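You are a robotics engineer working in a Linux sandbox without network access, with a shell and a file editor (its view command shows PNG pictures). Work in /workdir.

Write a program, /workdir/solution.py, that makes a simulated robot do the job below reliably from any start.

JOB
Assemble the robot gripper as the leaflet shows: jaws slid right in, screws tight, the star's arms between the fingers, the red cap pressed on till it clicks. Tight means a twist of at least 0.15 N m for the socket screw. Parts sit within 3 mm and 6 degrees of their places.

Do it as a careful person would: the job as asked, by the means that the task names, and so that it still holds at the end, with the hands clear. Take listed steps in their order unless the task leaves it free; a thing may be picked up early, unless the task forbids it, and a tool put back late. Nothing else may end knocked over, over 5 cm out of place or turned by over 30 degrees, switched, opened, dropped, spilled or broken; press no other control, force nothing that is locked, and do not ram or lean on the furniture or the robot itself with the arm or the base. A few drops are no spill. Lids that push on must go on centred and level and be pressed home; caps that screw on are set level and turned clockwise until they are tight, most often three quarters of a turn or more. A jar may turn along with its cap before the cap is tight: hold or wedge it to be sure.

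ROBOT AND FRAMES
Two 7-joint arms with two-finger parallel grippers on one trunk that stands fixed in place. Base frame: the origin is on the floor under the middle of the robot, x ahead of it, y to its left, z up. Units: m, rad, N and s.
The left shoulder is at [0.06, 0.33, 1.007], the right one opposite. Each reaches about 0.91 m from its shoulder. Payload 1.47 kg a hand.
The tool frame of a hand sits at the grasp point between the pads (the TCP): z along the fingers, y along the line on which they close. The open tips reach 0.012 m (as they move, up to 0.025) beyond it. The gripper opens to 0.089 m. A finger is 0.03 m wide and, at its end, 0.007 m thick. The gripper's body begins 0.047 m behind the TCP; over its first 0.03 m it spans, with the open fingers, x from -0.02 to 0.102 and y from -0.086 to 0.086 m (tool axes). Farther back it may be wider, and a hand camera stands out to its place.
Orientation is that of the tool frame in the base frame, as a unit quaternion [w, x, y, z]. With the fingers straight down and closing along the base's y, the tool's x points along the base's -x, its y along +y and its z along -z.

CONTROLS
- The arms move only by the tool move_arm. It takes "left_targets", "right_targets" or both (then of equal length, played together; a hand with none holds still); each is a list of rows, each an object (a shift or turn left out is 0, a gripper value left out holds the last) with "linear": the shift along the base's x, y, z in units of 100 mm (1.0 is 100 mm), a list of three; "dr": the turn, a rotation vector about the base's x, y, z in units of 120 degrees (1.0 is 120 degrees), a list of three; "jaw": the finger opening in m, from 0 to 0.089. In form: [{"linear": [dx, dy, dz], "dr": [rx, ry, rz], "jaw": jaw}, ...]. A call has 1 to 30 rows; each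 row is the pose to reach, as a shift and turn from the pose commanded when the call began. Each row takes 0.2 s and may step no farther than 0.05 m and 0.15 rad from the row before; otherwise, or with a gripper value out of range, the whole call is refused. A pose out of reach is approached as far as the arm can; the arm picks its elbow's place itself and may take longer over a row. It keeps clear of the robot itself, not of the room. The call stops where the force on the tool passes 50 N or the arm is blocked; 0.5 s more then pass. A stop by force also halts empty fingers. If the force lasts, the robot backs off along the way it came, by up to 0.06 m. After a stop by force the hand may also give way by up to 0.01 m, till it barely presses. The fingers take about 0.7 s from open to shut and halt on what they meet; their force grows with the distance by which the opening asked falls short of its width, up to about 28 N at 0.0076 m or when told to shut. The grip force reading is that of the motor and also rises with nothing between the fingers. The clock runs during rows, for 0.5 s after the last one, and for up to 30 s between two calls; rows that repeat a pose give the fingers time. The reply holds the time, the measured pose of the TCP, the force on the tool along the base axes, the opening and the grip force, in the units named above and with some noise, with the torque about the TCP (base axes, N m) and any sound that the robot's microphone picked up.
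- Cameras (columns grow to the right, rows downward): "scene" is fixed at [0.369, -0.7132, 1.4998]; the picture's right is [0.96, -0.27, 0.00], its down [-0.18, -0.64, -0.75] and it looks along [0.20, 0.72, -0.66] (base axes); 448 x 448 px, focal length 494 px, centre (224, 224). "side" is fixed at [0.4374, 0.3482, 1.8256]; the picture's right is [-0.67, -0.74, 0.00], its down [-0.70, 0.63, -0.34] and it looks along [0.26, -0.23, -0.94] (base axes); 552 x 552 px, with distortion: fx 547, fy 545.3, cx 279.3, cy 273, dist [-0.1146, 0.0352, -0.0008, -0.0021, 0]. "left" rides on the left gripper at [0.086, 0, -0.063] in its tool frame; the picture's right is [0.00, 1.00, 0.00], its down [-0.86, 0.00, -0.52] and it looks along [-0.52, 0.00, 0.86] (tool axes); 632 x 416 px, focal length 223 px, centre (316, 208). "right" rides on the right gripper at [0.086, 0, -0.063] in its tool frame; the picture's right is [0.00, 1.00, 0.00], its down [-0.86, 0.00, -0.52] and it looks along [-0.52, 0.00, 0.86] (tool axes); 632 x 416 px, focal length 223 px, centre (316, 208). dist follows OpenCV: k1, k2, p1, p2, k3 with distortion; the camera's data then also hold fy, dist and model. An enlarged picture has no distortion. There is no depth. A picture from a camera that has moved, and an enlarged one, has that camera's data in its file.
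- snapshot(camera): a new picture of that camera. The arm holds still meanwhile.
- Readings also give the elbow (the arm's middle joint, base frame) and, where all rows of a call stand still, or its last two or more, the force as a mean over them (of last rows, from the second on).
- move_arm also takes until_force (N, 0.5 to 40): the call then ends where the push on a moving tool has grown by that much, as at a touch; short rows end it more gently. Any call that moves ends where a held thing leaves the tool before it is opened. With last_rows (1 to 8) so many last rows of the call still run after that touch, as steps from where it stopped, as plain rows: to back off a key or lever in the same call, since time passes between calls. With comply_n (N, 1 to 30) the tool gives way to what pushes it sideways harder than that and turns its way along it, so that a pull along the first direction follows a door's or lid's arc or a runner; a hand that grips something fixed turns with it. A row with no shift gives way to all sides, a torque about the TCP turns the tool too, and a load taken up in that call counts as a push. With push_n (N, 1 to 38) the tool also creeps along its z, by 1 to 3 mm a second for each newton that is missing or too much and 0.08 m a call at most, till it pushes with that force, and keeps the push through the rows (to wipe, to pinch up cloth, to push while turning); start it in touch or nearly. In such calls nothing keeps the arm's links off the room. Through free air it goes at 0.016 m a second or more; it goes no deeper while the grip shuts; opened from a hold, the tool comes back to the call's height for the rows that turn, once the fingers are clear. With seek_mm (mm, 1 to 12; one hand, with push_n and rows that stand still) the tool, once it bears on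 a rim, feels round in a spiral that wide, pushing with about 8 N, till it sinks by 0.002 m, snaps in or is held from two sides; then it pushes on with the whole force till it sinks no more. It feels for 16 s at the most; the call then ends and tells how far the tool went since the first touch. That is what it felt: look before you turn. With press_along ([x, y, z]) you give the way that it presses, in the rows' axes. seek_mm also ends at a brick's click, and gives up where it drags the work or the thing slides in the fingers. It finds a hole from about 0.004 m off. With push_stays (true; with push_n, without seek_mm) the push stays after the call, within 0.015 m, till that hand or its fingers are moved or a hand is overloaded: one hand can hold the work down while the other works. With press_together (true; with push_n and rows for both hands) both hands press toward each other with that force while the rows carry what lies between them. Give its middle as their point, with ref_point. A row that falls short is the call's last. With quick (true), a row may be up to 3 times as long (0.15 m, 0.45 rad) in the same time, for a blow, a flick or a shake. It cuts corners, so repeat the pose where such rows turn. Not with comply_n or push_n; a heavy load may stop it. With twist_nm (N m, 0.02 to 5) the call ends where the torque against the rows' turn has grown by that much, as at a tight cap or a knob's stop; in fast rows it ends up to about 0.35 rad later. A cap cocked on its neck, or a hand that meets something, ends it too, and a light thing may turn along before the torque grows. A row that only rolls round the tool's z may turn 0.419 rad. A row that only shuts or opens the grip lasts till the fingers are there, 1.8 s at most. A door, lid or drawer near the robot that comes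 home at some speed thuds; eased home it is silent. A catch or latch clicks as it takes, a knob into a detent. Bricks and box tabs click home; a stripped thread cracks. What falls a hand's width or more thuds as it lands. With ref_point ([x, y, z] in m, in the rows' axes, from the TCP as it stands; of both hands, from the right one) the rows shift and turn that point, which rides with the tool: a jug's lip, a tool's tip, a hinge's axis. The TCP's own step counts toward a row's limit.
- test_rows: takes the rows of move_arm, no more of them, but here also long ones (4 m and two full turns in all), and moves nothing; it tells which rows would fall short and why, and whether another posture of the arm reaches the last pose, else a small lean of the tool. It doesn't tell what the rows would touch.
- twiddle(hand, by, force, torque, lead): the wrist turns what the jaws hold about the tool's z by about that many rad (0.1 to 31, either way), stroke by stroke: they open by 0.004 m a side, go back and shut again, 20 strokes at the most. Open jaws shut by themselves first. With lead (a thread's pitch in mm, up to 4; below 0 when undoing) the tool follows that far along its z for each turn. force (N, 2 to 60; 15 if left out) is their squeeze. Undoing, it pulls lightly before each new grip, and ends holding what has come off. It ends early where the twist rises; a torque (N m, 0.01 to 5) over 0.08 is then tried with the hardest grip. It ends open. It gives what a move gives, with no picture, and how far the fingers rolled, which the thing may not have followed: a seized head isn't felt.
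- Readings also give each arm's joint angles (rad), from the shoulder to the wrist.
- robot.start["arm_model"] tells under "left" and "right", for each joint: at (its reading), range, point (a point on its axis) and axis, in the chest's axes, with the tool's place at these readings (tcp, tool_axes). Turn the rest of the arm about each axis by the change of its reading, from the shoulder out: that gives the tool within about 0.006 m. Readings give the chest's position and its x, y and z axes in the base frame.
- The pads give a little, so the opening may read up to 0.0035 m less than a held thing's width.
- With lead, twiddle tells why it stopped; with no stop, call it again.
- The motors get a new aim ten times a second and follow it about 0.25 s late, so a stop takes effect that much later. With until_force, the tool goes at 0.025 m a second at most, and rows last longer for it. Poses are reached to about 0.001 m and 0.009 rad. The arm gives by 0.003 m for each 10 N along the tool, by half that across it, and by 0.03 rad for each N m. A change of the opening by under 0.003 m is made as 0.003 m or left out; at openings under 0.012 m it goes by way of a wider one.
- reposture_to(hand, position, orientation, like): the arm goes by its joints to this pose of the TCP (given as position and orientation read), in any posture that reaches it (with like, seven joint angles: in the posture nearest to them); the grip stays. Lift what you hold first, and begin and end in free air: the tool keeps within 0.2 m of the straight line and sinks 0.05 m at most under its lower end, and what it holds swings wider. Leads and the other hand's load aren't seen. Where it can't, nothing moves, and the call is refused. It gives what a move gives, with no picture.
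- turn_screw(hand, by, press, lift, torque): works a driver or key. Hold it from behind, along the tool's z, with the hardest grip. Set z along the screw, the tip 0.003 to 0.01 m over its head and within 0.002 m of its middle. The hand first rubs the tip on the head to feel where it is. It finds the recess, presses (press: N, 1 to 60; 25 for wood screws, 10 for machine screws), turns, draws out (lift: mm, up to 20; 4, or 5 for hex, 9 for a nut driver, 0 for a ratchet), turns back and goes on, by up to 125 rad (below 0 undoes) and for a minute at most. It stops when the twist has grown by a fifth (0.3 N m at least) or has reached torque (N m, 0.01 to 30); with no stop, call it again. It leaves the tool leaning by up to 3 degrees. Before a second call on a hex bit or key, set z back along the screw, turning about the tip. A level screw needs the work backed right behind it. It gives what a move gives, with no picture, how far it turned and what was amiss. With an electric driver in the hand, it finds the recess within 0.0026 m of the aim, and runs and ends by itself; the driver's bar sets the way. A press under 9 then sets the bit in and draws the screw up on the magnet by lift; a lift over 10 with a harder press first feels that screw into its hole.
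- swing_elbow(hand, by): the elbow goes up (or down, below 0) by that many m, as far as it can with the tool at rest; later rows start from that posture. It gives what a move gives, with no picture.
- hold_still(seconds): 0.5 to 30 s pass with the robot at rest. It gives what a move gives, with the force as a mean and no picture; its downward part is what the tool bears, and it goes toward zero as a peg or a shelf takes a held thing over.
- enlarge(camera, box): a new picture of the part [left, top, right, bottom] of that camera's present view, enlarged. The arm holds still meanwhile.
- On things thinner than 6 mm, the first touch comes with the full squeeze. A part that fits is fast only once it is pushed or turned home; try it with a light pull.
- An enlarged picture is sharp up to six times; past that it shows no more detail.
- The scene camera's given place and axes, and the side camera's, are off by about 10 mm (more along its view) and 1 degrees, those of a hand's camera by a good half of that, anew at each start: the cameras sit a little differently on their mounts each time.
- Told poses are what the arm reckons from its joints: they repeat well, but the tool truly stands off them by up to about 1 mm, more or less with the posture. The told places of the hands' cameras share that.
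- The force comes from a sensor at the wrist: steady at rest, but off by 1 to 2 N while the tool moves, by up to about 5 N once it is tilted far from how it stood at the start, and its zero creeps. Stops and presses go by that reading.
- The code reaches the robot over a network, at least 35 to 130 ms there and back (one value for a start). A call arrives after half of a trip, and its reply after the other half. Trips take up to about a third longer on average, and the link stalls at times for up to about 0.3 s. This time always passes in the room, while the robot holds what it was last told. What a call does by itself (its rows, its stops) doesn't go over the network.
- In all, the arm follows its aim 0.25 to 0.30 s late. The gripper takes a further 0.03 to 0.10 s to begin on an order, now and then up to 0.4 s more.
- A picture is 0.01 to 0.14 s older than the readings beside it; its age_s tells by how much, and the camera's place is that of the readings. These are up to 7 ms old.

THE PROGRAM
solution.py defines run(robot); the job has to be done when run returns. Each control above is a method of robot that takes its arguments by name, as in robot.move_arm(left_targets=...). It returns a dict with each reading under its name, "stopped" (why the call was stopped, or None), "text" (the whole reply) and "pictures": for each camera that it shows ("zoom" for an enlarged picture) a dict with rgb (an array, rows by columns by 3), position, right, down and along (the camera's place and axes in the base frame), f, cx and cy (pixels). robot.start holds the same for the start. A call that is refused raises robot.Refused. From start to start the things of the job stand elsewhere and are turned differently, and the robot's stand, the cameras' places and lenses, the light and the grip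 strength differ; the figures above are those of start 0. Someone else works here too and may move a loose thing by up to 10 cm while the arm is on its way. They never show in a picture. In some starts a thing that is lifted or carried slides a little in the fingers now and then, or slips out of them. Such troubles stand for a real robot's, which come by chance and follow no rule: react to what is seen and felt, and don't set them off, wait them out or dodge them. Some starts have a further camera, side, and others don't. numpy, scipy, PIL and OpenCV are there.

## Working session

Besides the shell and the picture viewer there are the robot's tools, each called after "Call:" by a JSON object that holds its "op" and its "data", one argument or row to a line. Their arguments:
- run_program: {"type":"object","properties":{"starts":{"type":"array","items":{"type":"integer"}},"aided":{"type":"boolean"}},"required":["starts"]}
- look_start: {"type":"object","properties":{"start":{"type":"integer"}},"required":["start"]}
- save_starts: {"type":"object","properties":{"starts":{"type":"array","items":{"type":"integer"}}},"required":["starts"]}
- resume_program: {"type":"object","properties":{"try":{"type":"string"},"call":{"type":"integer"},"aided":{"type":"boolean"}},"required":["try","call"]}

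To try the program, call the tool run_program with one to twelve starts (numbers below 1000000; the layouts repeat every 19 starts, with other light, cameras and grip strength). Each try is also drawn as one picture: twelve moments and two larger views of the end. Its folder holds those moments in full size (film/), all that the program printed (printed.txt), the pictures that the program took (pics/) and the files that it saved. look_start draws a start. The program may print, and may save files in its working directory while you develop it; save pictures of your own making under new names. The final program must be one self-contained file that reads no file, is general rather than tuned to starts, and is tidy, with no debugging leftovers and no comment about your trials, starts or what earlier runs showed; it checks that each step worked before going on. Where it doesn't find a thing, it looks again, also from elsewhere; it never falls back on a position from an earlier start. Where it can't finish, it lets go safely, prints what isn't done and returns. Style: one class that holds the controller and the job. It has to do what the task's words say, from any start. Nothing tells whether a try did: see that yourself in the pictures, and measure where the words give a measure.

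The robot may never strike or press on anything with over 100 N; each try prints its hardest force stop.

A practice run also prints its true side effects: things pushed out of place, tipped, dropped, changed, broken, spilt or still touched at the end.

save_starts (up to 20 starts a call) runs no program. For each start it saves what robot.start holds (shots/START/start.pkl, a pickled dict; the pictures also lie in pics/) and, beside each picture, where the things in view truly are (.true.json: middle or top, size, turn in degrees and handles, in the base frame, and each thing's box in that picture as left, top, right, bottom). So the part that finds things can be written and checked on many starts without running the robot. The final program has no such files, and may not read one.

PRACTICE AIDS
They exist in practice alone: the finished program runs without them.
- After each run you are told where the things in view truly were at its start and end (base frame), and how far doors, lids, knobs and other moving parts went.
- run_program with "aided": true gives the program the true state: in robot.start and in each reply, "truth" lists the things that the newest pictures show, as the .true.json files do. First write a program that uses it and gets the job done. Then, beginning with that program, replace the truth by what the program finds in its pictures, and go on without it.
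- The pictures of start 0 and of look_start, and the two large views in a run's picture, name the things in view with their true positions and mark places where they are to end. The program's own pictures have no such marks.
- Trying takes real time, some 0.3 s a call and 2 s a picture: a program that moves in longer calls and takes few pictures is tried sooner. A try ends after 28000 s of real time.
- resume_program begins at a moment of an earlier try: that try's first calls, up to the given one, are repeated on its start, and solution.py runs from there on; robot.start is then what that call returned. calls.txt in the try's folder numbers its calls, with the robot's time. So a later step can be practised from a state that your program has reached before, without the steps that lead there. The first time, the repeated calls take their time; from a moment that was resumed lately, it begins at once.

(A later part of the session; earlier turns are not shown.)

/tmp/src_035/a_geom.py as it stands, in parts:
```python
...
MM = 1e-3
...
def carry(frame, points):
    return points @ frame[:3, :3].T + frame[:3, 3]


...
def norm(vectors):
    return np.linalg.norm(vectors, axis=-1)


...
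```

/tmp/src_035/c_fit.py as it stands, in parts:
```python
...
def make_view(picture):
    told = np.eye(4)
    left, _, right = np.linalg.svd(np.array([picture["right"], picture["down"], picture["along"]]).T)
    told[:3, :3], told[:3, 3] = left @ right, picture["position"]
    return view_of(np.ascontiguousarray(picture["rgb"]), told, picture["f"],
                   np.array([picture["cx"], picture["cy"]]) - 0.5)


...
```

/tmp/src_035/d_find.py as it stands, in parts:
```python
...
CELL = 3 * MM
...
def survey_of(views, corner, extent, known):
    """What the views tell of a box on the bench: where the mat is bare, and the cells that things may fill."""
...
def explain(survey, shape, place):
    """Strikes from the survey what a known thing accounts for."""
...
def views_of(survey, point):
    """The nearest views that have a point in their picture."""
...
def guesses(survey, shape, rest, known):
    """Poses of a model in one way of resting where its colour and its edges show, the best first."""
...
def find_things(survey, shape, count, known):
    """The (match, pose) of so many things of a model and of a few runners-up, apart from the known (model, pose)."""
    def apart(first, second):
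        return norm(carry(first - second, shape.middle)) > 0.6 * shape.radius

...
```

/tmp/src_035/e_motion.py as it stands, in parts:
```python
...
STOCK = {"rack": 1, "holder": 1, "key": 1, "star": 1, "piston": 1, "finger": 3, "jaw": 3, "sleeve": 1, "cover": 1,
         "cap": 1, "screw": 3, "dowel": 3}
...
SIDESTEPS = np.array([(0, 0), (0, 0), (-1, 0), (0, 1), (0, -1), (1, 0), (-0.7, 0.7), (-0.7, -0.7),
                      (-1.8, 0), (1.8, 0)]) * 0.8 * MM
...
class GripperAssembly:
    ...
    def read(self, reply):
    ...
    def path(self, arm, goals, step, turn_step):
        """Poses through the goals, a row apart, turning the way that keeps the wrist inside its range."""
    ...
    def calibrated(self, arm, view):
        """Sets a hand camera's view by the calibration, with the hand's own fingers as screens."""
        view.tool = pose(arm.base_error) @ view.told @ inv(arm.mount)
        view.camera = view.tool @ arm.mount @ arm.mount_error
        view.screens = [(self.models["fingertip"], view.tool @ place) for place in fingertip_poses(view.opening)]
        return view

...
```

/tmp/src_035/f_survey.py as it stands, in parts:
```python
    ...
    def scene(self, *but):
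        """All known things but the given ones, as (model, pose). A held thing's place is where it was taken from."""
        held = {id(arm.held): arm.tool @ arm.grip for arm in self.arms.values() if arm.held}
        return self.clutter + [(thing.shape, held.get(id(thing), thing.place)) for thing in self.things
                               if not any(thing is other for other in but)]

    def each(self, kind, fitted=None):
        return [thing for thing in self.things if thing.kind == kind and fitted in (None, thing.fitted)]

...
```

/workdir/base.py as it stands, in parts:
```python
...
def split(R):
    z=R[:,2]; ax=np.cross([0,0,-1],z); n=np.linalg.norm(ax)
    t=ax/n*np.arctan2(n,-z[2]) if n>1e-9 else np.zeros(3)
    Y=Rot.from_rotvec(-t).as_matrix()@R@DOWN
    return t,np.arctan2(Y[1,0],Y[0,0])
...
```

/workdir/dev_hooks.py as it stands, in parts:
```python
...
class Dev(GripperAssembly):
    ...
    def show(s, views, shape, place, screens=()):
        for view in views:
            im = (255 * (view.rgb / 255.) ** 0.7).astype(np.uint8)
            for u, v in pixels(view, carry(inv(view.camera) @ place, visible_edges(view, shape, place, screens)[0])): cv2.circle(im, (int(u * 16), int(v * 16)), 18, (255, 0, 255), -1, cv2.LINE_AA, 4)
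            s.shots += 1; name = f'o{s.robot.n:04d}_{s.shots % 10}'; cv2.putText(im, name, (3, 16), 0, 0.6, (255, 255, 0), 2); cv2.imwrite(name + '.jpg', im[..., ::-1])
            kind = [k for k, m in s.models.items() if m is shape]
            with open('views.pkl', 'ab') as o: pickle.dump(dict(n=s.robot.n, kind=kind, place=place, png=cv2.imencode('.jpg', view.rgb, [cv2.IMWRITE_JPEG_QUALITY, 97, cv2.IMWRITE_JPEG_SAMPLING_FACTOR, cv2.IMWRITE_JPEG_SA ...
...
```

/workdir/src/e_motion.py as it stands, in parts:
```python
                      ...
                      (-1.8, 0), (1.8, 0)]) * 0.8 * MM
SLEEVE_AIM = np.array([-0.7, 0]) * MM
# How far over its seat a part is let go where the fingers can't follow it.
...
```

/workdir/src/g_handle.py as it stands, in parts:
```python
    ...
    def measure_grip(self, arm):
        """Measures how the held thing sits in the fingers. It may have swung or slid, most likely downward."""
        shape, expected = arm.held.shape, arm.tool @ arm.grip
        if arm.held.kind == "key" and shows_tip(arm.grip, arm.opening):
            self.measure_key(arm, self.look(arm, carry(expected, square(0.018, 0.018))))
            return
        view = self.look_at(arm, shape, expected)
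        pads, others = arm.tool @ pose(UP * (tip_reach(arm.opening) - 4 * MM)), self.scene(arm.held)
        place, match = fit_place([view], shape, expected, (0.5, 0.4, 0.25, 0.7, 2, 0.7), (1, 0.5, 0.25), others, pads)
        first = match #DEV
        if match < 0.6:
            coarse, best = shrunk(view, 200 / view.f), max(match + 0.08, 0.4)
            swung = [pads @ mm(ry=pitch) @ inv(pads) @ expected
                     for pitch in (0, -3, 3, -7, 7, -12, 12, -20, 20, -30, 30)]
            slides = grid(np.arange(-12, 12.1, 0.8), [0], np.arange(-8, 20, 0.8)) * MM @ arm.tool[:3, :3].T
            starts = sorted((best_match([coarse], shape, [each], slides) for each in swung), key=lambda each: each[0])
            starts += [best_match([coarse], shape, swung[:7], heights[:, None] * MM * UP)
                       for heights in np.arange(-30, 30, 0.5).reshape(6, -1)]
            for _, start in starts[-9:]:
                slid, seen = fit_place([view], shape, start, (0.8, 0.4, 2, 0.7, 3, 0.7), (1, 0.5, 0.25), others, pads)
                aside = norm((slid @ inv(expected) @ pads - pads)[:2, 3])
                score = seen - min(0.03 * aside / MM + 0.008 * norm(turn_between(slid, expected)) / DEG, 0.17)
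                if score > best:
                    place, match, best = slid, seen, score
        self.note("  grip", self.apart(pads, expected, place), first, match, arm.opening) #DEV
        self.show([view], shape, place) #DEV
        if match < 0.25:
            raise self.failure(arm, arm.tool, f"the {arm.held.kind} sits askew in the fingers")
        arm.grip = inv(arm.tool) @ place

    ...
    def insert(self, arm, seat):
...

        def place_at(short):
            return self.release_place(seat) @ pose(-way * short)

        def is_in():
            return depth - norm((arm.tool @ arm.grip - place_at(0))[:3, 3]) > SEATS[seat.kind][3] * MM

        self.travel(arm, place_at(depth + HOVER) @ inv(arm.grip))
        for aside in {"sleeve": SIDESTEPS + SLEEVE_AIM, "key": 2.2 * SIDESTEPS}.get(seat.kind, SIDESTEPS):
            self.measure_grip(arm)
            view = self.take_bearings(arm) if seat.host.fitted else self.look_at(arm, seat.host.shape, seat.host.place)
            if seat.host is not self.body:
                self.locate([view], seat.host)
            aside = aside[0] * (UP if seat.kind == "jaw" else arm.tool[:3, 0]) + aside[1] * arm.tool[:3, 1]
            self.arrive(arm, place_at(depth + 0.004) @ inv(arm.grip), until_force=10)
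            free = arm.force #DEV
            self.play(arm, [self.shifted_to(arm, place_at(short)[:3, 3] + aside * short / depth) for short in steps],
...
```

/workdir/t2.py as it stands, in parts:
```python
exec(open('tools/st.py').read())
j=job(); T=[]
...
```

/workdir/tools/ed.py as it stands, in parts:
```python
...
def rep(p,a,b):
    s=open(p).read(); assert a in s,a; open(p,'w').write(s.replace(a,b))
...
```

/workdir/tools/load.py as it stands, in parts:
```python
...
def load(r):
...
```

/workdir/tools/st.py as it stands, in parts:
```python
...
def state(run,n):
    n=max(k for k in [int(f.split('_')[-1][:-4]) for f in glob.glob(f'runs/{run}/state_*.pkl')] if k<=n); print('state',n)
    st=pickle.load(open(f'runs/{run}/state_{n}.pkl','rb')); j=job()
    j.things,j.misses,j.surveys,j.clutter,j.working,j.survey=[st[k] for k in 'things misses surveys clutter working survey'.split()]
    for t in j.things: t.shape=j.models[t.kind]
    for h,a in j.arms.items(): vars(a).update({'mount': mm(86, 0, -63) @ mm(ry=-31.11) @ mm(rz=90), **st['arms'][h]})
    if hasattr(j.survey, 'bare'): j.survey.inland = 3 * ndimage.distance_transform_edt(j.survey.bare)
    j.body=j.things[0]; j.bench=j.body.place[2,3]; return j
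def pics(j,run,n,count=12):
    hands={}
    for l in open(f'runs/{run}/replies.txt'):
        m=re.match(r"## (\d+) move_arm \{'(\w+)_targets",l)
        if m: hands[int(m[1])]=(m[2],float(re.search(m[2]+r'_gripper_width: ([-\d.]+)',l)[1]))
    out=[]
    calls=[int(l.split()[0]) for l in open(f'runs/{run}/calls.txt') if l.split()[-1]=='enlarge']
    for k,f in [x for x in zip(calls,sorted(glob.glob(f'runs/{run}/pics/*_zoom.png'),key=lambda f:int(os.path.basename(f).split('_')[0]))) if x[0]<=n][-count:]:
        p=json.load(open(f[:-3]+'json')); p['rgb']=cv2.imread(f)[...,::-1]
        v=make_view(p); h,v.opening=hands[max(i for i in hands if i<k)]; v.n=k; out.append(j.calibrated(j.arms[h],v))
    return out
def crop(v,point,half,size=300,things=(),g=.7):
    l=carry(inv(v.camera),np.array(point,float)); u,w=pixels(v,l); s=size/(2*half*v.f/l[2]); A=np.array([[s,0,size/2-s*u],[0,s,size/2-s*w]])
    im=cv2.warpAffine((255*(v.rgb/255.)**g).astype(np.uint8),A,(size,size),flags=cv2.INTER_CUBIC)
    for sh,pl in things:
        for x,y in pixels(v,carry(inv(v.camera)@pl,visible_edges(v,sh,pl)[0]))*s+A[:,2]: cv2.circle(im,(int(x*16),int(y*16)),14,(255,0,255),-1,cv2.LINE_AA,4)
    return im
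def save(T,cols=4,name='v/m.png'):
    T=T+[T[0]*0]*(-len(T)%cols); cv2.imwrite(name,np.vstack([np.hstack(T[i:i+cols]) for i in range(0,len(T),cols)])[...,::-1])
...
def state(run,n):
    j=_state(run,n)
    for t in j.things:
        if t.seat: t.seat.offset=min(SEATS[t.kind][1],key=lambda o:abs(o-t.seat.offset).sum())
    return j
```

View /workdir/v/m2.png

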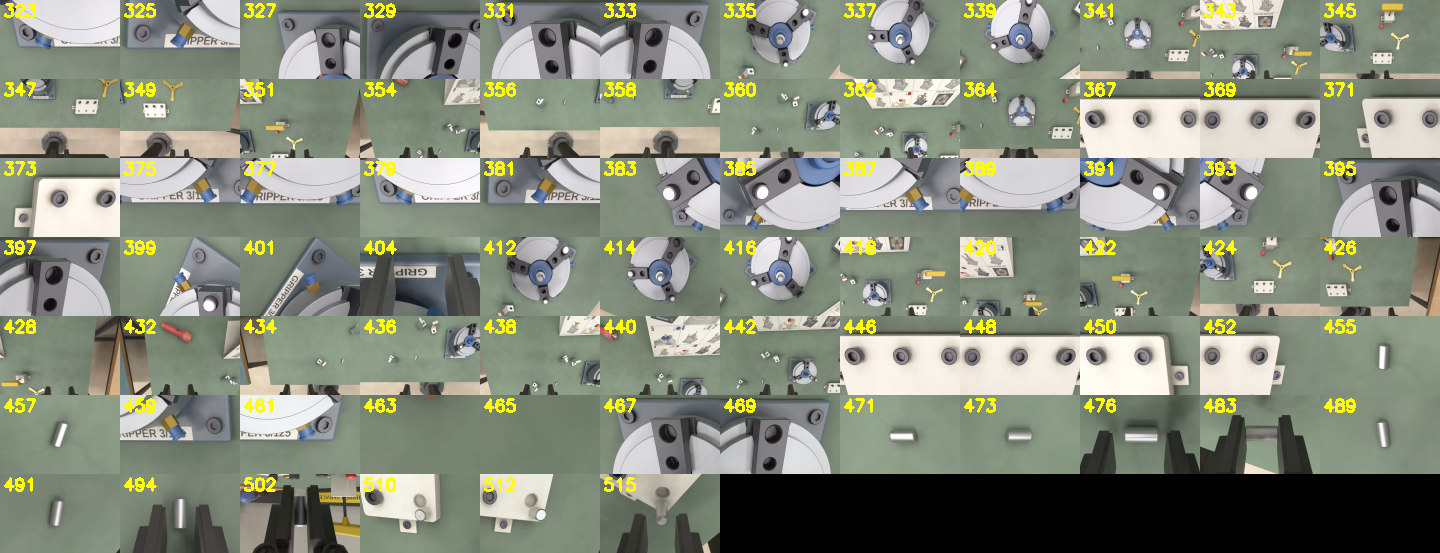

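View /workdir/v/m.png

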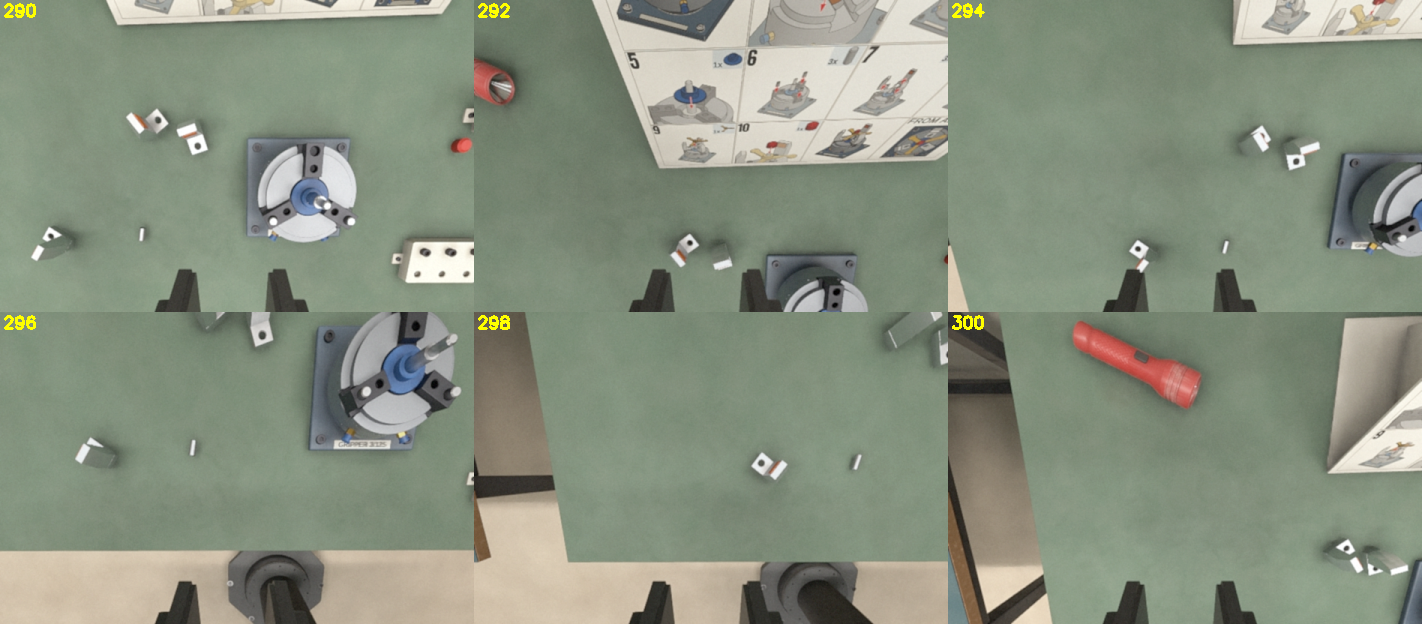

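```bash
cd /workdir && cmp solution.py /tmp/final_035.py; cat src/d_find.py
```

```text
# ---------------------------------------------------------------- searching pictures for models

def edge_maps(view):
    """For eight directions, how clearly (0 to 255) each pixel lies on an edge that runs that way."""
    if view.edges is None:
        dx, dy = (np.float32(image) / 1000 for image in (view.dx, view.dy))
        xx, yy, xy = (dx * dx).sum(2), (dy * dy).sum(2), (dx * dy).sum(2)
        floor = 0.12 + 0.4 * cv2.dilate(np.sqrt(xx + yy), np.ones((5, 5)))
        view.edges = np.zeros((8, *xx.shape), np.uint8)
        for k in range(8):
            c, s = float(np.cos(k * np.pi / 8)), float(np.sin(k * np.pi / 8))
            askew = abs(c * c * xx + s * s * yy + 2 * c * s * xy)
            clean = np.maximum(np.sqrt(abs(xx + yy - askew)) - 1.2 * np.sqrt(askew), 0) ** 2
            view.edges[k] = 255 * clean / (clean + floor ** 2)
    return view.edges


def sketch(shape, eye):
    """A few of the edge points and tangents that show from about this direction (model's frame)."""
    direction = tuple(np.round(5 * (eye - shape.middle) / norm(eye - shape.middle)))
    if direction not in shape.sketches:
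        eye = shape.middle + 0.07 * np.array(direction)
        points, tangents = edges_from(shape, eye)
        kept = np.flatnonzero(abs(tangents @ direction) < 0.85 * norm(direction))
        kept = kept[~hidden_by(shape, points[kept], eye, -0.25 * MM)]
        kept = kept[np.linspace(0, len(kept) - 1, min(len(kept), 90)).astype(int)]
        shape.sketches[direction] = points[kept], tangents[kept]
    return shape.sketches[direction]


def scan(views, shape, place, shifts):
    """How well the model's edges match the views at each shift of its pose."""
    matched, counted = np.zeros(len(shifts)), np.zeros(len(shifts))
    for view in views:
        seen_as = inv(view.camera) @ place
        points, tangents = sketch(shape, inv(seen_as)[:3, 3])
        local = carry(seen_as, points)
        along = pixels(view, carry(seen_as, points + tangents * MM)) - pixels(view, local)
        bins = np.round(heading(along.T) * 8 / np.pi).astype(int) % 8
        spots = pixels(view, local + (shifts @ view.camera[:3, :3])[:, None])
        shown = in_picture(view, spots)
        spots = (spots * shown[..., None] + 0.5).astype(int)
        matched += (edge_maps(view)[bins, spots[..., 1], spots[..., 0]] * shown).mean(1)
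        counted += shown.mean(1)
    return matched / 255 / np.maximum(counted + 0.2, 1.2)


def best_match(views, shape, places, shifts):
    """The best of all shifts of all poses, as (score, pose)."""
    scores = np.array([scan(views, shape, place, shifts) for place in places])
    which, shift = np.unravel_index(scores.argmax(), scores.shape)
    return scores.max(), pose(shifts[shift]) @ places[which]


def square(half, step):
    steps = np.arange(-half, half + step / 2, step)
    return grid(steps, steps, [0.0])


def shrunk(view, factor):
    """The view with fewer pixels, for searching in coarser steps."""
    size = np.round(view.size * min(factor, 1)).astype(int)
    return view_of(cv2.resize(view.rgb, tuple(size), interpolation=cv2.INTER_AREA), view.camera,
                   view.f * size[0] / view.size[0], (view.centre + 0.5) * size / view.size - 0.5)


def spun(place, count, pivot=None, period=2 * np.pi):
    return [nudged(place, turn=UP * period * k / count, pivot=pivot) for k in range(count)]


def spot_body(view, shape):
    """Searches one view from above for the gripper's body at any height. Gives its pose and the match."""
    eye, ahead = view.camera[:3, 3], view.camera[:3, 2]
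    coarse = shrunk(view, 0.4)
    guesses = [best_match([coarse], shape, [pose(eye - ahead * depth / ahead[2] - UP * shape.high[2])],
                          square(0.8 * depth, 1.7 * depth / coarse.f)) for depth in np.geomspace(0.22, 0.46, 12)]
    fits = []
    for _, place in sorted(guesses, key=lambda guess: -guess[0])[:3]:
        place = best_match([coarse], shape, spun(place, 72), square(6 * MM, 2 * MM))[1]
        fits += [fit_place([view], shape, each, (10, 10, 20, 0, 0, 5), (3, 1.5, 0.7)) for each in spun(place, 3)]
    return best_of(fits)


def fit_mount(tip_views, body_views, fingertip, body, place):
    """Finds how a camera sits on its hand, from pictures of the fingertips and of the body from all round.
    Gives the mount's error, the body's pose as this hand sees it, and the worst match."""
    def tips(mount):
        return [(view, fingertip, (), lambda n, view=view, tip=tip: (view.told @ mount(n), view.tool @ tip))
                for view in tip_views for tip in fingertip_poses(view.opening)]

    shifts = grid(range(-14, 15, 2), range(-14, 15, 2), range(-24, 25, 2)) * MM
    scores = sum(scan([shrunk(view, 90 / view.f)], fingertip, view.tool @ tip, shifts @ view.told[:3, :3].T)
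                 for view in tip_views for tip in fingertip_poses(view.opening))
    first = pose(-shifts[scores.argmax()])
    for view in body_views:
        view.camera = view.told @ first
    place = best_match([shrunk(view, 100 / view.f) for view in body_views], body, [place], shifts * 1.3)[1]

    def mount(numbers):
        return first @ pose(numbers[:3], numbers[3:6])

    def moved(numbers):
        return nudged(place, numbers[6:9], UP * numbers[9])

    terms = tips(mount) + [(view, body, (), lambda n, view=view: (view.told @ mount(n), moved(n)))
                           for view in body_views]
    numbers, matches = fit(terms, np.repeat((10 * MM, 1.5 * DEG, 10 * MM, 2 * DEG), (3, 3, 3, 1)),
                           (2.5, 1.5, 0.8, 0.4, 0.2))
    return mount(numbers), moved(numbers), (matches[:, 0] / (matches[:, 1] + 5))


def lowest(shape, place):
    return carry(place, shape.hull)[:, 2].min()


def fit_loose(views, shape, guess, others):
    """The pose and match of a loose thing in close views: upright near a guess, or else resting or leaning any way."""
    coarse, fine = ([shrunk(view, focal_length / view.f) for view in views] for focal_length in (260, 700))

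    def refined(place, tilt=0):
        middle, tilts = carry(place, shape.middle), sorted({-tilt, 0, tilt})
        turns = [nudged(place, turn=turn * DEG, pivot=middle) for turn in grid(tilts, tilts, (-8, 0, 8))]
        starts = [best_match(coarse, shape, turns, square(7.5 * MM, 1.5 * MM) + UP * height * MM)[1]
                  for height in (0, -3.5, 3.5)]
        spread = (2, 2, 3, tilt / 2, tilt / 2, 4)
        first = best_of(fit_place(views, shape, start, spread, (1.5, 0.7, 0.3), others, pose(middle))
                        for start in (*starts, place))
        start = best_match(fine, shape, first[:1], square(1.5 * MM, 0.3 * MM))[1]
        return best_of([first, fit_place(views, shape, start, spread, (0.4, 0.3), others, pose(middle))])

    fits = [refined(guess)]
    if guess[2, 2] > 0.99 and fits[0][1] > (0.6 if shape.folds == 1 else 0.42):
        if shape.folds == 0 and not shape.flips:
            fits.append(refined(guess @ nudged(np.eye(4), turn=(np.pi, 0, 0), pivot=shape.middle)))
        return fits[-1] if fits[-1][1] > fits[0][1] + 0.08 else fits[0]
    foot = pose((*carry(guess, shape.middle)[:2], lowest(shape, guess)))
    rough = [shrunk(view, 160 / view.f) for view in views]
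    rests = [best_match(rough, shape, [foot @ place], square(14 * MM, 2 * MM))
             for rest in shape.rests for place in spun(rest.place, rest.yaws, np.zeros(3), rest.period)]
    for _, place in sorted(rests, key=lambda each: -each[0]):
        if len(fits) < 7 and all(norm(turn_between(place, other)) > 0.4 for other, _ in fits):
            fits.append(refined(place))
    fits.sort(key=lambda each: -each[1])
    leaning = [refined(place, 14) for place, _ in fits[:3] if fits[0][1] < 0.56]
    return best_of(fits[:1] + [each for each in leaning if each[1] > fits[0][1] + 0.1])


COLOURS = ("seen", "stuff", "bright", "black", "blue", "yellow", "red")
CELL = 3 * MM
SURE = 0.6


def colour_maps(view):
    """For each of COLOURS, the pixels that have it. The green mat is the reference for light and cast."""
    if view.colours is None:
        rgb = cv2.GaussianBlur(view.rgb.astype(np.float32), (0, 0), 0.6) + 6
        green = (rgb[..., 1] > 1.08 * rgb[..., 0]) & (rgb[..., 1] > 1.05 * rgb[..., 2])
        mat = np.median(rgb[green], axis=0) if green.mean() > 0.05 else rgb.mean() * np.array([0.95, 1.1, 0.92])
        logs = np.log(rgb / mat)
        red, blue, light = logs[..., 0] - logs[..., 1], logs[..., 2] - logs[..., 1], logs[..., 1]
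        grey = np.hypot(red - 0.16, blue - 0.19) < 0.15
        stuff = (np.hypot(red, blue) > 0.11) | (light > 0.42) | (light < -1.0)
        view.colours = np.stack([np.ones_like(grey), stuff, grey & (light > -0.1),
                                 (grey & (light < 0.2)) | (light < -0.9), blue - red > 0.35,
                                 (red - blue > 0.2) | (light > 0.6), red > 0.55], -1)
        view.colours[silhouette(view, view.screens, 4)] = False
    return view.colours


def silhouette(view, things, margin):
    """The pixels that the (model, pose) things cover, with a margin in pixels."""
    mask = np.zeros(view.size[::-1], np.uint8)
    for shape, place in things:
        for piece in shape.solids:
            local = carry(inv(view.camera) @ place @ piece.at, piece.hull)
            local[:, 2] = np.maximum(local[:, 2], 0.01)
            cv2.fillConvexPoly(mask, cv2.convexHull(np.round(pixels(view, local)).astype(np.int32)), 1)
    return cv2.dilate(mask, np.ones((2 * margin + 1,) * 2)) > 0


def count_cells(survey, maps, layer):
    """For each cell of a layer, how many views see it and how many of them see something there."""
    total = np.zeros((*survey.size[:2], 2), np.uint8)
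    for view, each in zip(survey.views, maps):
        plane = inv(view.camera)[:3] @ pose(survey.corner + UP * layer * CELL)
        lens = np.array([[view.f, 0, view.centre[0]], [0, view.f, view.centre[1]], [0, 0, 1]])
        total += cv2.warpPerspective(each, lens @ (plane[:, [1, 0, 3]] * (CELL, CELL, 1)), total.shape[1::-1],
                                     flags=cv2.INTER_NEAREST | cv2.WARP_INVERSE_MAP)
    return cv2.split(total)


def biggest(mask):
    """The mask's biggest patch, without its thin outgrowths."""
    patches = ndimage.label(ndimage.binary_opening(mask, np.ones((5, 5))))[0]
    return patches == np.bincount(patches.ravel(), minlength=2)[1:].argmax() + 1


def leaflet_stand(survey, covered):
    """The leaflet, if it shows, as a wedge that leans back from the near edge of the biggest covered patch."""
    patch = biggest(covered)
    y = np.flatnonzero(patch.any(0))
    if len(y) * CELL < 0.2:
        return []
    x = patch.argmax(0)[y]
    slope = np.median(np.median((x - x[:, None]) / (y - y[:, None] + 1e-9), 1))
    offset = np.median(x - slope * y)
    y = y[abs(x - offset - slope * y) < 3][[0, -1]]
    half = np.ptp(y) * np.hypot(slope, 1) * CELL / MM / 2 + 8
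    wedge = solid([(-2, 0), (260, 0), (260, 275), (150, 275)], (-half, half), at=SIDE_ON)
    foot = survey.corner + np.array([offset + slope * y.mean(), y.mean(), 0]) * CELL
    return [(model([wedge], spacing=30), pose(foot, -UP * np.arctan(slope)))]


def survey_of(views, corner, extent, known):
    """What the views tell of a box on the bench: where the mat is bare, and the cells that things may fill."""
    survey = Record(views=views, corner=corner, size=np.round(np.array(extent) / CELL).astype(int))
    maps = [colour_maps(view)[..., :2].astype(np.uint8) for view in views]
    seen, stuff = count_cells(survey, maps, 0)
    survey.bare = seen - stuff >= np.maximum(0.5 * seen, 1)
    rim = cv2.convexHull(np.argwhere(biggest(survey.bare)))[:, 0]
    on_bench = cv2.erode(cv2.fillConvexPoly(np.zeros_like(seen), rim[:, ::-1], 1), None) > 0
    survey.inland = np.minimum(ndimage.distance_transform_edt(on_bench),
                               3 * ndimage.distance_transform_edt(survey.bare))
    floor = corner + grid(range(seen.shape[0]), range(seen.shape[1]), [0]) * CELL
    free = clearance(known, floor).reshape(seen.shape) > 5 * MM
    survey.stands = leaflet_stand(survey, on_bench & free & (seen - stuff <= 0.2 * seen) & (seen > 0))
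    mat = Record(solids=[Record(at=np.eye(4), hull=np.c_[rim, np.zeros(len(rim))] * CELL)])
    for view, each in zip(views, maps):
        each[~ndimage.binary_erosion(silhouette(view, [(mat, pose(corner))], 0), iterations=3, border_value=1)] = 0
        each[silhouette(view, [thing for thing in known + survey.stands if thing[0].radius > 0.15], 1)] = 0
    cells = []
    for layer in range(survey.size[2]):
        seen, stuff = count_cells(survey, maps, layer)
        filled = np.argwhere(on_bench & (stuff >= np.maximum(0.6 * seen, 2)))
        cells.append(np.c_[filled, np.full(len(filled), layer)])
    survey.cells = np.concatenate(cells)
    survey.spots, flags = [], []
    for view, each in zip(views, maps):
        spots = pixels(view, carry(inv(view.camera), corner + survey.cells * CELL))
        shown = in_picture(view, spots, 0)[:, None]
        survey.spots.append(tuple((spots[:, ::-1] * shown + 0.5).astype(np.int16).T))
        flags.append(view.colours[survey.spots[-1]] & shown & (each[survey.spots[-1]][:, :1] > 0))
    survey.unexplained = np.array(flags)
    survey.votes = survey.unexplained.sum(0, dtype=np.uint8)
    survey.ledges = np.zeros(len(survey.cells), bool)
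    for shape, place in known:
        explain(survey, shape, place)
    return survey


def explain(survey, shape, place):
    """Strikes from the survey what a known thing accounts for."""
    for view, spots, unexplained in zip(survey.views, survey.spots, survey.unexplained):
        covered = silhouette(view, [(shape, place)], 2)[spots]
        unexplained[covered, 1] = unexplained[covered, COLOURS.index(shape.colour or "stuff")] = False
    points = survey.corner + survey.cells * CELL
    gap = clearance([(shape, place)], points, 3 * MM)
    survey.unexplained[:, gap < 1 * MM] = False
    skin = np.flatnonzero(abs(gap) < 1.6 * MM)
    survey.ledges[skin] |= clearance([(shape, place)], points[skin] + UP * CELL) > gap[skin] + 1.5 * MM


def views_of(survey, point):
    """The nearest views that have a point in their picture."""
    views = []
    for view in sorted(survey.views, key=lambda view: norm(view.camera[:3, 3] - point)):
        spot = pixels(view, (point - view.camera[:3, 3]) @ view.camera[:3, :3])
        if len(views) < 5 and in_picture(view, spot) and view.colours[int(spot[1]), int(spot[0]), 0]:
            views.append(view)
    return views


def guesses(survey, shape, rest, known):
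    """Poses of a model in one way of resting where its colour and its edges show, the best first."""
    colour = COLOURS.index(shape.colour)
    filled = np.zeros(survey.size, bool)
    filled[tuple(survey.cells.T)] = ((survey.votes[:, colour] >= 0.45 * survey.votes[:, 0])
                                     & survey.unexplained[..., colour].any(0))
    floor = np.argwhere(ndimage.maximum_filter(filled.any(-1), 17)[..., None])
    holes = [carry(place @ hole.at, UP * height) + square(CELL, CELL) - survey.corner
             for other, place in known for piece in other.solids for hole in piece.holes
             for height in np.arange(*hole.bounds[:, 2], CELL)]
    stands = np.concatenate([floor, survey.cells[survey.ledges], *np.round(np.array(holes) / CELL).astype(int)])
    stands = stands[stands[:, 2] + carry(rest.place, rest.marks)[:, 2].max() / CELL < survey.size[2] - 1]
    stands = stands[clearance(known, survey.corner + stands * CELL) > -2 * MM]
    strides = np.array(filled.strides)
    found = []
    for place in spun(rest.place, rest.yaws, np.zeros(3), rest.period):
        marks = np.round(carry(place, rest.marks) / CELL).astype(int)
        feet = stands[filled.take(stands @ strides + (marks @ strides)[:, None], mode="clip").mean(0) >= 0.5]
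        tiles = feet // 20 @ (1, 100, 10000)
        for tile in np.unique(tiles):
            spots = survey.corner + feet[tiles == tile] * CELL
            start = pose(spots.mean(0)) @ place
            found.append(best_match(views_of(survey, carry(start, shape.middle)), shape, [start],
                                    spots - spots.mean(0)))
    return sorted(found, key=lambda guess: -guess[0])


def novelty(survey, points, colour):
    """The share of views in which something of a colour shows at the points that no known thing accounts for."""
    share = np.zeros(survey.size, np.float32)
    shown = survey.unexplained[..., [1, COLOURS.index(colour)]].sum(0).mean(1)
    share[tuple(survey.cells.T)] = shown / np.maximum(survey.votes[:, 0], 1)
    return ndimage.map_coordinates(share, (points - survey.corner).T / CELL, order=0).mean()


def find_things(survey, shape, count, known):
    """The (match, pose) of so many things of a model and of a few runners-up, apart from the known (model, pose)."""
    def apart(first, second):
        return norm(carry(first - second, shape.middle)) > 0.6 * shape.radius

    fits, chosen = [], []
    for number, rest in enumerate(shape.rests if count else ()):
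        tried = []
        for score, place in guesses(survey, shape, rest, known):
            near = [other for other in tried if not apart(other, place)]
            if score < 0.15 or len(tried) > 3 + 3 * count:
                break
            if len(near) < 2 and all(norm(turn_between(other, place)) > 0.7 for other in near):
                tried.append(place)
                place, score = fit_place(views_of(survey, carry(place, shape.middle)), shape, place,
                                         (3, 3, 1, 0, 0, 8), (2, 1), known)
                score += 0.25 * novelty(survey, carry(place, rest.marks), shape.colour) - 0.05 * (number > 0)
                gap = min(clearance(known, carry(place, shape.skin)).min(), lowest(shape, place) - survey.corner[2])
                fits.append((score - 0.3 * (gap > 5 * MM), place))
        chosen = []
        for score, place in sorted(fits, key=lambda each: -each[0]):
            others = known + [(shape, other) for _, other in chosen]
            if score > 0.33 and all(apart(other, place) for _, other in chosen) and (
                    clearance(others, carry(place, shape.skin)) < -2 * MM).mean() < 0.1:
                chosen.append((score, place))
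        if len(chosen) >= count and chosen[count - 1][0] > SURE:
            break
    return chosen[:count + 4]


def strangers(survey):
    """Blocks around whatever else stands on the bench."""
    filled = np.zeros(survey.size, bool)
    solid_cells = (survey.unexplained[..., 1].sum(0) >= 2) & (survey.votes[:, 1] >= 0.85 * survey.votes[:, 0])
    filled[tuple(survey.cells[solid_cells].T)] = True
    patches, count = ndimage.label(ndimage.binary_opening(filled[..., 1:4].all(-1), np.ones((3, 3))))
    blocks = []
    for patch in (patches == label + 1 for label in range(count)):
        height = (np.quantile(filled[patch].sum(1), 0.7) + 2) * CELL
        rim = cv2.convexHull(np.argwhere(ndimage.binary_dilation(patch)))[:, 0] * CELL
        blocks.append((model([solid(rim / MM, (0, height / MM))], spacing=8), pose(survey.corner)))
    return blocks
```

```bash
cd /workdir && grep -n '"dowel"' src/b_models.py; grep -n "marks\|yaws" src/a_geom.py src/b_models.py; cat > /tmp/k3.py <<'EOF'
exec(open('tools/st.py').read())
run='036_start34'
F=sorted(glob.glob(f'runs/{run}/pics/*_zoom.png'),key=lambda f:int(os.path.basename(f).split('_')[0]))
calls=[int(l.split()[0]) for l in open(f'runs/{run}/calls.txt') if l.split()[-1]=='enlarge']
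j=state('037_start34',256)
def V(n,h):
    f=F[calls.index(n)]; p=json.load(open(f[:-3]+'json')); p['rgb']=cv2.imread(f)[...,::-1]; v=make_view(p); v.opening=.03 if h=='left' else .015; return j.calibrated(j.arms[h],v)
j.things=[t for t in j.things if t.fitted or t.kind!='dowel']; j.clutter=[]
T=[]
for a,b,hs in ((290,313,('left','right')),(341,364,('right','left'))):
    ns=[n for n in calls if a<=n<=b]; views=[V(n,hs[k//6]) for k,n in enumerate(ns)]
    S=survey_of(views,j.body.place[:3,3]-(0.36,0.75,0),(0.78,1.5,0.17),j.scene()); sh=j.models['dowel']
    print([(round(s,2),p[:3,3],round(p[2,2],2)) for s,p in find_things(S,sh,1,j.scene())])
    P=S.corner+S.cells*CELL; near=(norm(P[:,:2]-(0.545,0.255))<0.05)&(P[:,2]<.76); c=P[near].mean(0); print(near.sum(),c)
    print(S.votes[near].mean(0), (S.votes[near,2]>=.45*S.votes[near,0]).sum())
    for r in sh.rests: print(len(r.marks),r.yaws,[(round(s,2),p[:3,3]) for s,p in guesses(S,sh,r,j.scene())[:10]])
    for v in views_of(S,c):
        T.append(crop(v,c,.025,140))
    for k in (1,2):
      for v in views_of(S,c):
        w=Record(**vars(v)); w.rgb=np.repeat(v.colours[...,k:k+1],3,2).astype(np.uint8)*255; T.append(crop(w,c,.025,140))
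save(T,15)
EOF
python3 /tmp/k3.py
```

```text
58:        "dowel": model([solid([(0, 0), (4, 0), (5, 1), (5, 21), (4, 22), (0, 22)])], "bright", 0.8,
104:    "dowel": [(mm(), 10, (0, 0), (1, 21)), (mm(z=11, rx=90), 22, (-3, 3), (-3, 3))],
src/a_geom.py:262:    """The ways in which a model can rest on a plane, upright first, each with marks on its upper side."""
src/a_geom.py:281:        marks = shape.skin[(distance(shape.solids, shape.skin + down * MM) < -0.6 * MM)
src/a_geom.py:285:        rests.append(Record(place=place, marks=marks[np.linspace(0, len(marks) - 1, 12).astype(int)],
src/a_geom.py:288:                            yaws=int(max(width / (0.9 * MM), 24) / folds) if folds else 1))
state 256
[(np.float64(0.5), array([0.529, 0.246, 0.743]), np.float64(-0.0)), (np.float64(0.44), array([0.929, 0.472, 0.744]), np.float64(0.0)), (np.float64(0.41), array([0.935, 0.456, 0.74 ]), np.float64(1.0)), (np.float64(0.35), array([0.91 , 0.462, 0.745]), np.float64(-0.0))]
149 [0.539 0.244 0.747]
[5.    3.993 3.389 1.644 0.    0.826 0.   ] 110
12 1 [(np.float64(0.18), array([0.934, 0.456, 0.739])), (np.float64(0.17), array([0.664, 0.006, 0.835])), (np.float64(0.16), array([0.544, 0.033, 0.739])), (np.float64(0.15), array([0.931, 0.447, 0.739])), (np.float64(0.14), array([0.673, 0.015, 0.814])), (np.float64(0.14), array([0.604, 0.012, 0.838])), (np.float64(0.14), array([ 0.541, -0.018,  0.751])), (np.float64(0.14), array([ 0.586, -0.042,  0.832])), (np.float64(0.14), array([0.586, 0.042, 0.832])), (np.float64(0.14), array([0.562, 0.033, 0.739]))]
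12 12 [(np.float64(0.22), array([0.94 , 0.466, 0.744])), (np.float64(0.21), array([0.528, 0.246, 0.744])), (np.float64(0.2), array([0.928, 0.47 , 0.744])), (np.float64(0.2), array([0.656, 0.037, 0.819])), (np.float64(0.18), array([ 0.558, -0.033,  0.756])), (np.float64(0.18), array([ 0.558, -0.036,  0.756])), (np.float64(0.18), array([0.913, 0.465, 0.744])), (np.float64(0.18), array([0.549, 0.246, 0.744])), (np.float64(0.18), array([0.931, 0.473, 0.744])), (np.float64(0.17), array([0.618, 0.06 , 0.819]))]
[(np.float64(0.48), array([ 0.542, -0.019,  0.756]), np.float64(-0.0)), (np.float64(0.47), array([0.528, 0.244, 0.746]), np.float64(0.0)), (np.float64(0.46), array([0.542, 0.002, 0.756]), np.float64(0.0)), (np.float64(0.38), array([0.584, 0.043, 0.847]), np.float64(1.0)), (np.float64(0.35), array([ 0.584, -0.042,  0.847]), np.float64(1.0))]
122 [0.539 0.244 0.747]
[8.    6.697 5.762 2.836 0.    1.197 0.   ] 109
12 1 [(np.float64(0.27), array([0.583, 0.042, 0.847])), (np.float64(0.26), array([ 0.583, -0.042,  0.847])), (np.float64(0.2), array([ 0.541, -0.015,  0.739])), (np.float64(0.17), array([0.541, 0.033, 0.739])), (np.float64(0.16), array([ 0.586, -0.057,  0.739])), (np.float64(0.14), array([ 0.541, -0.033,  0.739])), (np.float64(0.14), array([0.586, 0.06 , 0.739])), (np.float64(0.13), array([0.628, 0.066, 0.751])), (np.float64(0.12), array([ 0.574, -0.03 ,  0.823])), (np.float64(0.12), array([ 0.673, -0.015,  0.739]))]
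12 12 [(np.float64(0.23), array([0.541, 0.002, 0.756])), (np.float64(0.22), array([0.528, 0.246, 0.744])), (np.float64(0.21), array([0.549, 0.246, 0.744])), (np.float64(0.19), array([ 0.667, -0.014,  0.819])), (np.float64(0.19), array([ 0.554, -0.022,  0.819])), (np.float64(0.19), array([ 0.541, -0.022,  0.756])), (np.float64(0.18), array([0.602, 0.049, 0.828])), (np.float64(0.18), array([0.661, 0.038, 0.819])), (np.float64(0.18), array([0.529, 0.246, 0.744])), (np.float64(0.18), array([ 0.541, -0.019,  0.756]))]
```

View /workdir/v/m.png

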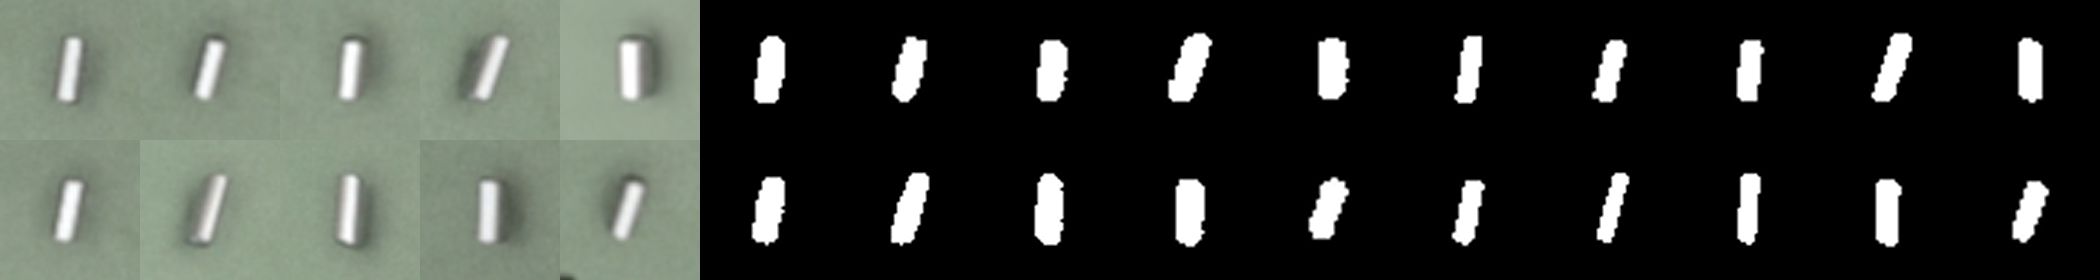

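```bash
cd /workdir && cat > /tmp/e.py <<'EOF'
exec(open('tools/ed.py').read())
rep(D,'''    """Poses of a model in one way of resting where its colour and its edges show, the best first."""''',
'''    """The (match, pose) of a model in one way of resting, wherever its colour and its edges show."""''')
rep(D,'''    return sorted(found, key=lambda guess: -guess[0])


def novelty(survey, points, colour):
    """The share of views in which something of a colour shows at the points that no known thing accounts for."""''',
'''    return [guess for guess in found if guess[0] > 0.13]


def novelty(survey, colour):
    """For each cell, the share of views in which something of a colour shows that no known thing accounts for."""''')
rep(D,'''    return ndimage.map_coordinates(share, (points - survey.corner).T / CELL, order=0).mean()
''','''    return share
''')
rep(D,'''    fits, chosen = [], []
    for number, rest in enumerate(shape.rests if count else ()):
        tried = []
        for score, place in guesses(survey, shape, rest, known):
            near = [other for other in tried if not apart(other, place)]
            if score < 0.15 or len(tried) > 3 + 3 * count:
''','''    def unknown(place):
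        return ndimage.map_coordinates(novel, (carry(place, rest.marks) - survey.corner).T / CELL, order=0).mean()

    fits, chosen, novel = [], [], novelty(survey, shape.colour)
    for number, rest in enumerate(shape.rests if count else ()):
        tried = []
        for _, place in sorted(guesses(survey, shape, rest, known), key=lambda each: -each[0] - unknown(each[1]) / 8):
            near = [other for other in tried if not apart(other, place)]
            if len(tried) > 5 + 3 * count:
''')
rep(D,'''0.25 * novelty(survey, carry(place, rest.marks), shape.colour) - 0.05''','''0.25 * unknown(place) - 0.05''')
rep(G,'''                if score > best:
                    place, match, best''','''                score -= 0.01 * max((slid - expected)[2, 3] / MM - 10, 0)
                if score > best:
                    place, match, best''')
rep(G,'''        for aside in {"sleeve": SIDESTEPS + SLEEVE_AIM, "key": 2.2 * SIDESTEPS}.get(seat.kind, SIDESTEPS):''',
'''        for aside in SIDESTEPS * STRIDES.get(seat.kind, 1) + SLEEVE_AIM * (seat.kind == "sleeve"):''')
rep(E,'''SLEEVE_AIM =''','''STRIDES = {"cover": 2.2, "key": 2.2}
SLEEVE_AIM =''')
EOF
python3 /tmp/e.py; diff -r /tmp/src_035 src | grep '^>' | awk 'length>122'
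cat > tools/resurvey.py <<'EOF'
exec(open('tools/st.py').read())
new_find=find_things
old=dict(globals()); exec(open('/tmp/src_035/d_find.py').read(),old)
runs=sorted(os.path.basename(r) for r in glob.glob('runs/03[34]_*'))[int(sys.argv[1])::2]
import io,contextlib
for run in runs:
    L=open(f'runs/{run}/out.txt').read().split('\n'); first=None; todo=[]
    for l in L:
        if ' found ' in l or (' inspect ' in l and first is None and pending): 
            if first is None: first=int(l.split()[1][1:])-(4 if ' inspect ' in l else 0)
        if 'SETBACK' in l or ' body ' in l: pending=True
        if 'CHECK' in l:
            if first: todo.append((first,int(l.split()[1][1:])))
            first=None; pending=False
    for a,b in todo:
        with contextlib.redirect_stdout(io.StringIO()): j=state(run,b)
        views=[v for v in pics(j,run,a,16) if v.f<400][-12:]
        things=j.things; j.things=[t for t in things if (t.fitted and (t.kind!='key' or a>80)) or (a>80 and t.kind in('rack','holder'))]; j.clutter=[]
        S=survey_of(views,j.body.place[:3,3]-(0.36,0.75,0),(0.78,1.5,0.17),j.scene()); j.clutter=S.stands; out=[]
        for kind,count in STOCK.items():
            want=[t for t in things if t.kind==kind and not any(t is u for u in j.things)]
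            if not want: continue
            res=[]
            for f in (old['find_things'],new_find):
                got=f(S,j.models[kind],len(want),j.scene())
                res.append([next((k for k,(s,p) in enumerate(got) if norm(carry(p-t.place,t.shape.middle))<.008),-1) for t in want])
            if sorted(res[0])!=list(range(len(want))) or sorted(res[1])!=list(range(len(want))): out.append((kind,res,[round(float(t.place[2,2]),1) for t in want]))
            for t in want: explain(S,t.shape,t.place); j.things.append(t)
        print(run,a,len(views),out,flush=True)
EOF
(python3 tools/resurvey.py 0 > /tmp/r0.txt 2>&1 & python3 tools/resurvey.py 1 > /tmp/r1.txt 2>&1; wait); cat /tmp/r0.txt /tmp/r1.txt
```

```text
Still running in the background as job /tmp/bash_jobs.1000/1309616a0a45 (pid 25849).
```

```bash
cd /workdir && cat /tmp/bash_jobs.1000/1309616a0a45/stdout /tmp/bash_jobs.1000/1309616a0a45/stderr | cut -c1-200; sed -i '/for r in sh.rests/d' /tmp/k3.py; python3 /tmp/k3.py | grep float | sed 's/np.float64//g; s/array//g'; for y in 2 0; do python3 /tmp/k2.py $y | grep grip; done
```

```text
033_start0 55 12 []
033_start0 360 12 []
033_start0 449 12 []
033_start16 55 12 []
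033_start16 159 12 []
033_start16 874 12 []
033_start16 919 12 []
033_start16 974 12 []
033_start4 53 12 []
033_start4 346 12 []
033_start4 469 12 []
033_start4 538 12 [('screw', [[-1], [-1]], [0.1])]
033_start4 585 12 [('screw', [[-1], [-1]], [-0.1])]
033_start4 646 12 []
033_start4 693 12 []
033_start4 741 12 []
033_start4 789 12 []
033_start7 55 12 []
033_start7 1202 12 []
034_start20 55 12 []
034_start23 55 12 []
034_start23 200 12 []
034_start23 482 12 []
034_start23 1029 12 []
034_start23 1086 12 []
034_start29 55 12 []
034_start29 198 12 []
034_start31 55 12 []
034_start31 758 12 []
033_start13 55 12 []
033_start13 187 12 []
033_start13 452 12 []
033_start18 55 12 []
033_start18 136 12 []
033_start18 183 12 []
033_start5 55 12 []
033_start5 156 12 []
033_start8 55 12 []
033_start8 199 12 []
033_start8 307 12 [('dowel', [[1], [1]], [-0.0])]
033_start8 387 12 [('dowel', [[-1], [-1]], [0.2])]
033_start8 457 12 [('dowel', [[-1], [-1]], [0.0])]
033_start8 519 12 [('dowel', [[3], [-1]], [0.0])]
033_start8 1628 12 [('dowel', [[-1], [-1]], [0.3])]
033_start8 1686 12 [('dowel', [[-1], [-1]], [-0.0])]
033_start8 1745 12 [('screw', [[1, 1, 0], [1, 1, 0]], [1.0, 1.0, 1.0]), ('dowel', [[-1], [-1]], [-0.2])]
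033_start8 1821 12 [('dowel', [[-1], [-1]], [0.0])]
034_start22 65 12 [('dowel', [[0, 1, 3], [0, 1, 2]], [1.0, 1.0, 0.0])]
034_start25 55 12 []
034_start25 185 12 []
034_start25 228 12 []
034_start25 276 12 []
034_start25 966 12 []
034_start30 18 1 [('rack', [[-1], [-1]], [1.0]), ('holder', [[-1], [-1]], [1.0]), ('key', [[-1], [-1]], [1.0]), ('star', [[-1], [-1]], [1.0]), ('piston', [[-1], [-1]], [1.0]), ('finger', [[-1, -1, -1]
034_start36 55 12 []
[((0.5), ([0.529, 0.246, 0.743]), (-0.0)), ((0.44), ([0.929, 0.472, 0.744]), (0.0)), ((0.42), ([0.93 , 0.447, 0.739]), (1.0)), ((0.41), ([0.935, 0.456, 0.74 ]), (1.0)), ((0.4), ([ 0.545, -0.013,  0.756]), (-0.0))]
[((0.48), ([ 0.542, -0.019,  0.756]), (-0.0)), ((0.47), ([0.528, 0.244, 0.746]), (0.0)), ((0.46), ([0.542, 0.002, 0.756]), (0.0)), ((0.4), ([0.543, 0.042, 0.755]), (-0.0)), ((0.38), ([0.584, 0.043, 0.847]), (1.0))]
  grip [ 0.572 -0.392  0.246  0.129  1.044  0.184] 0.3134633013976614 0.3134633013976614 0.0101
  grip [ 2.668 -0.005 -0.44   0.208  9.068 -0.077] 0.4131571865276197 0.6240187237506126 0.0101
```

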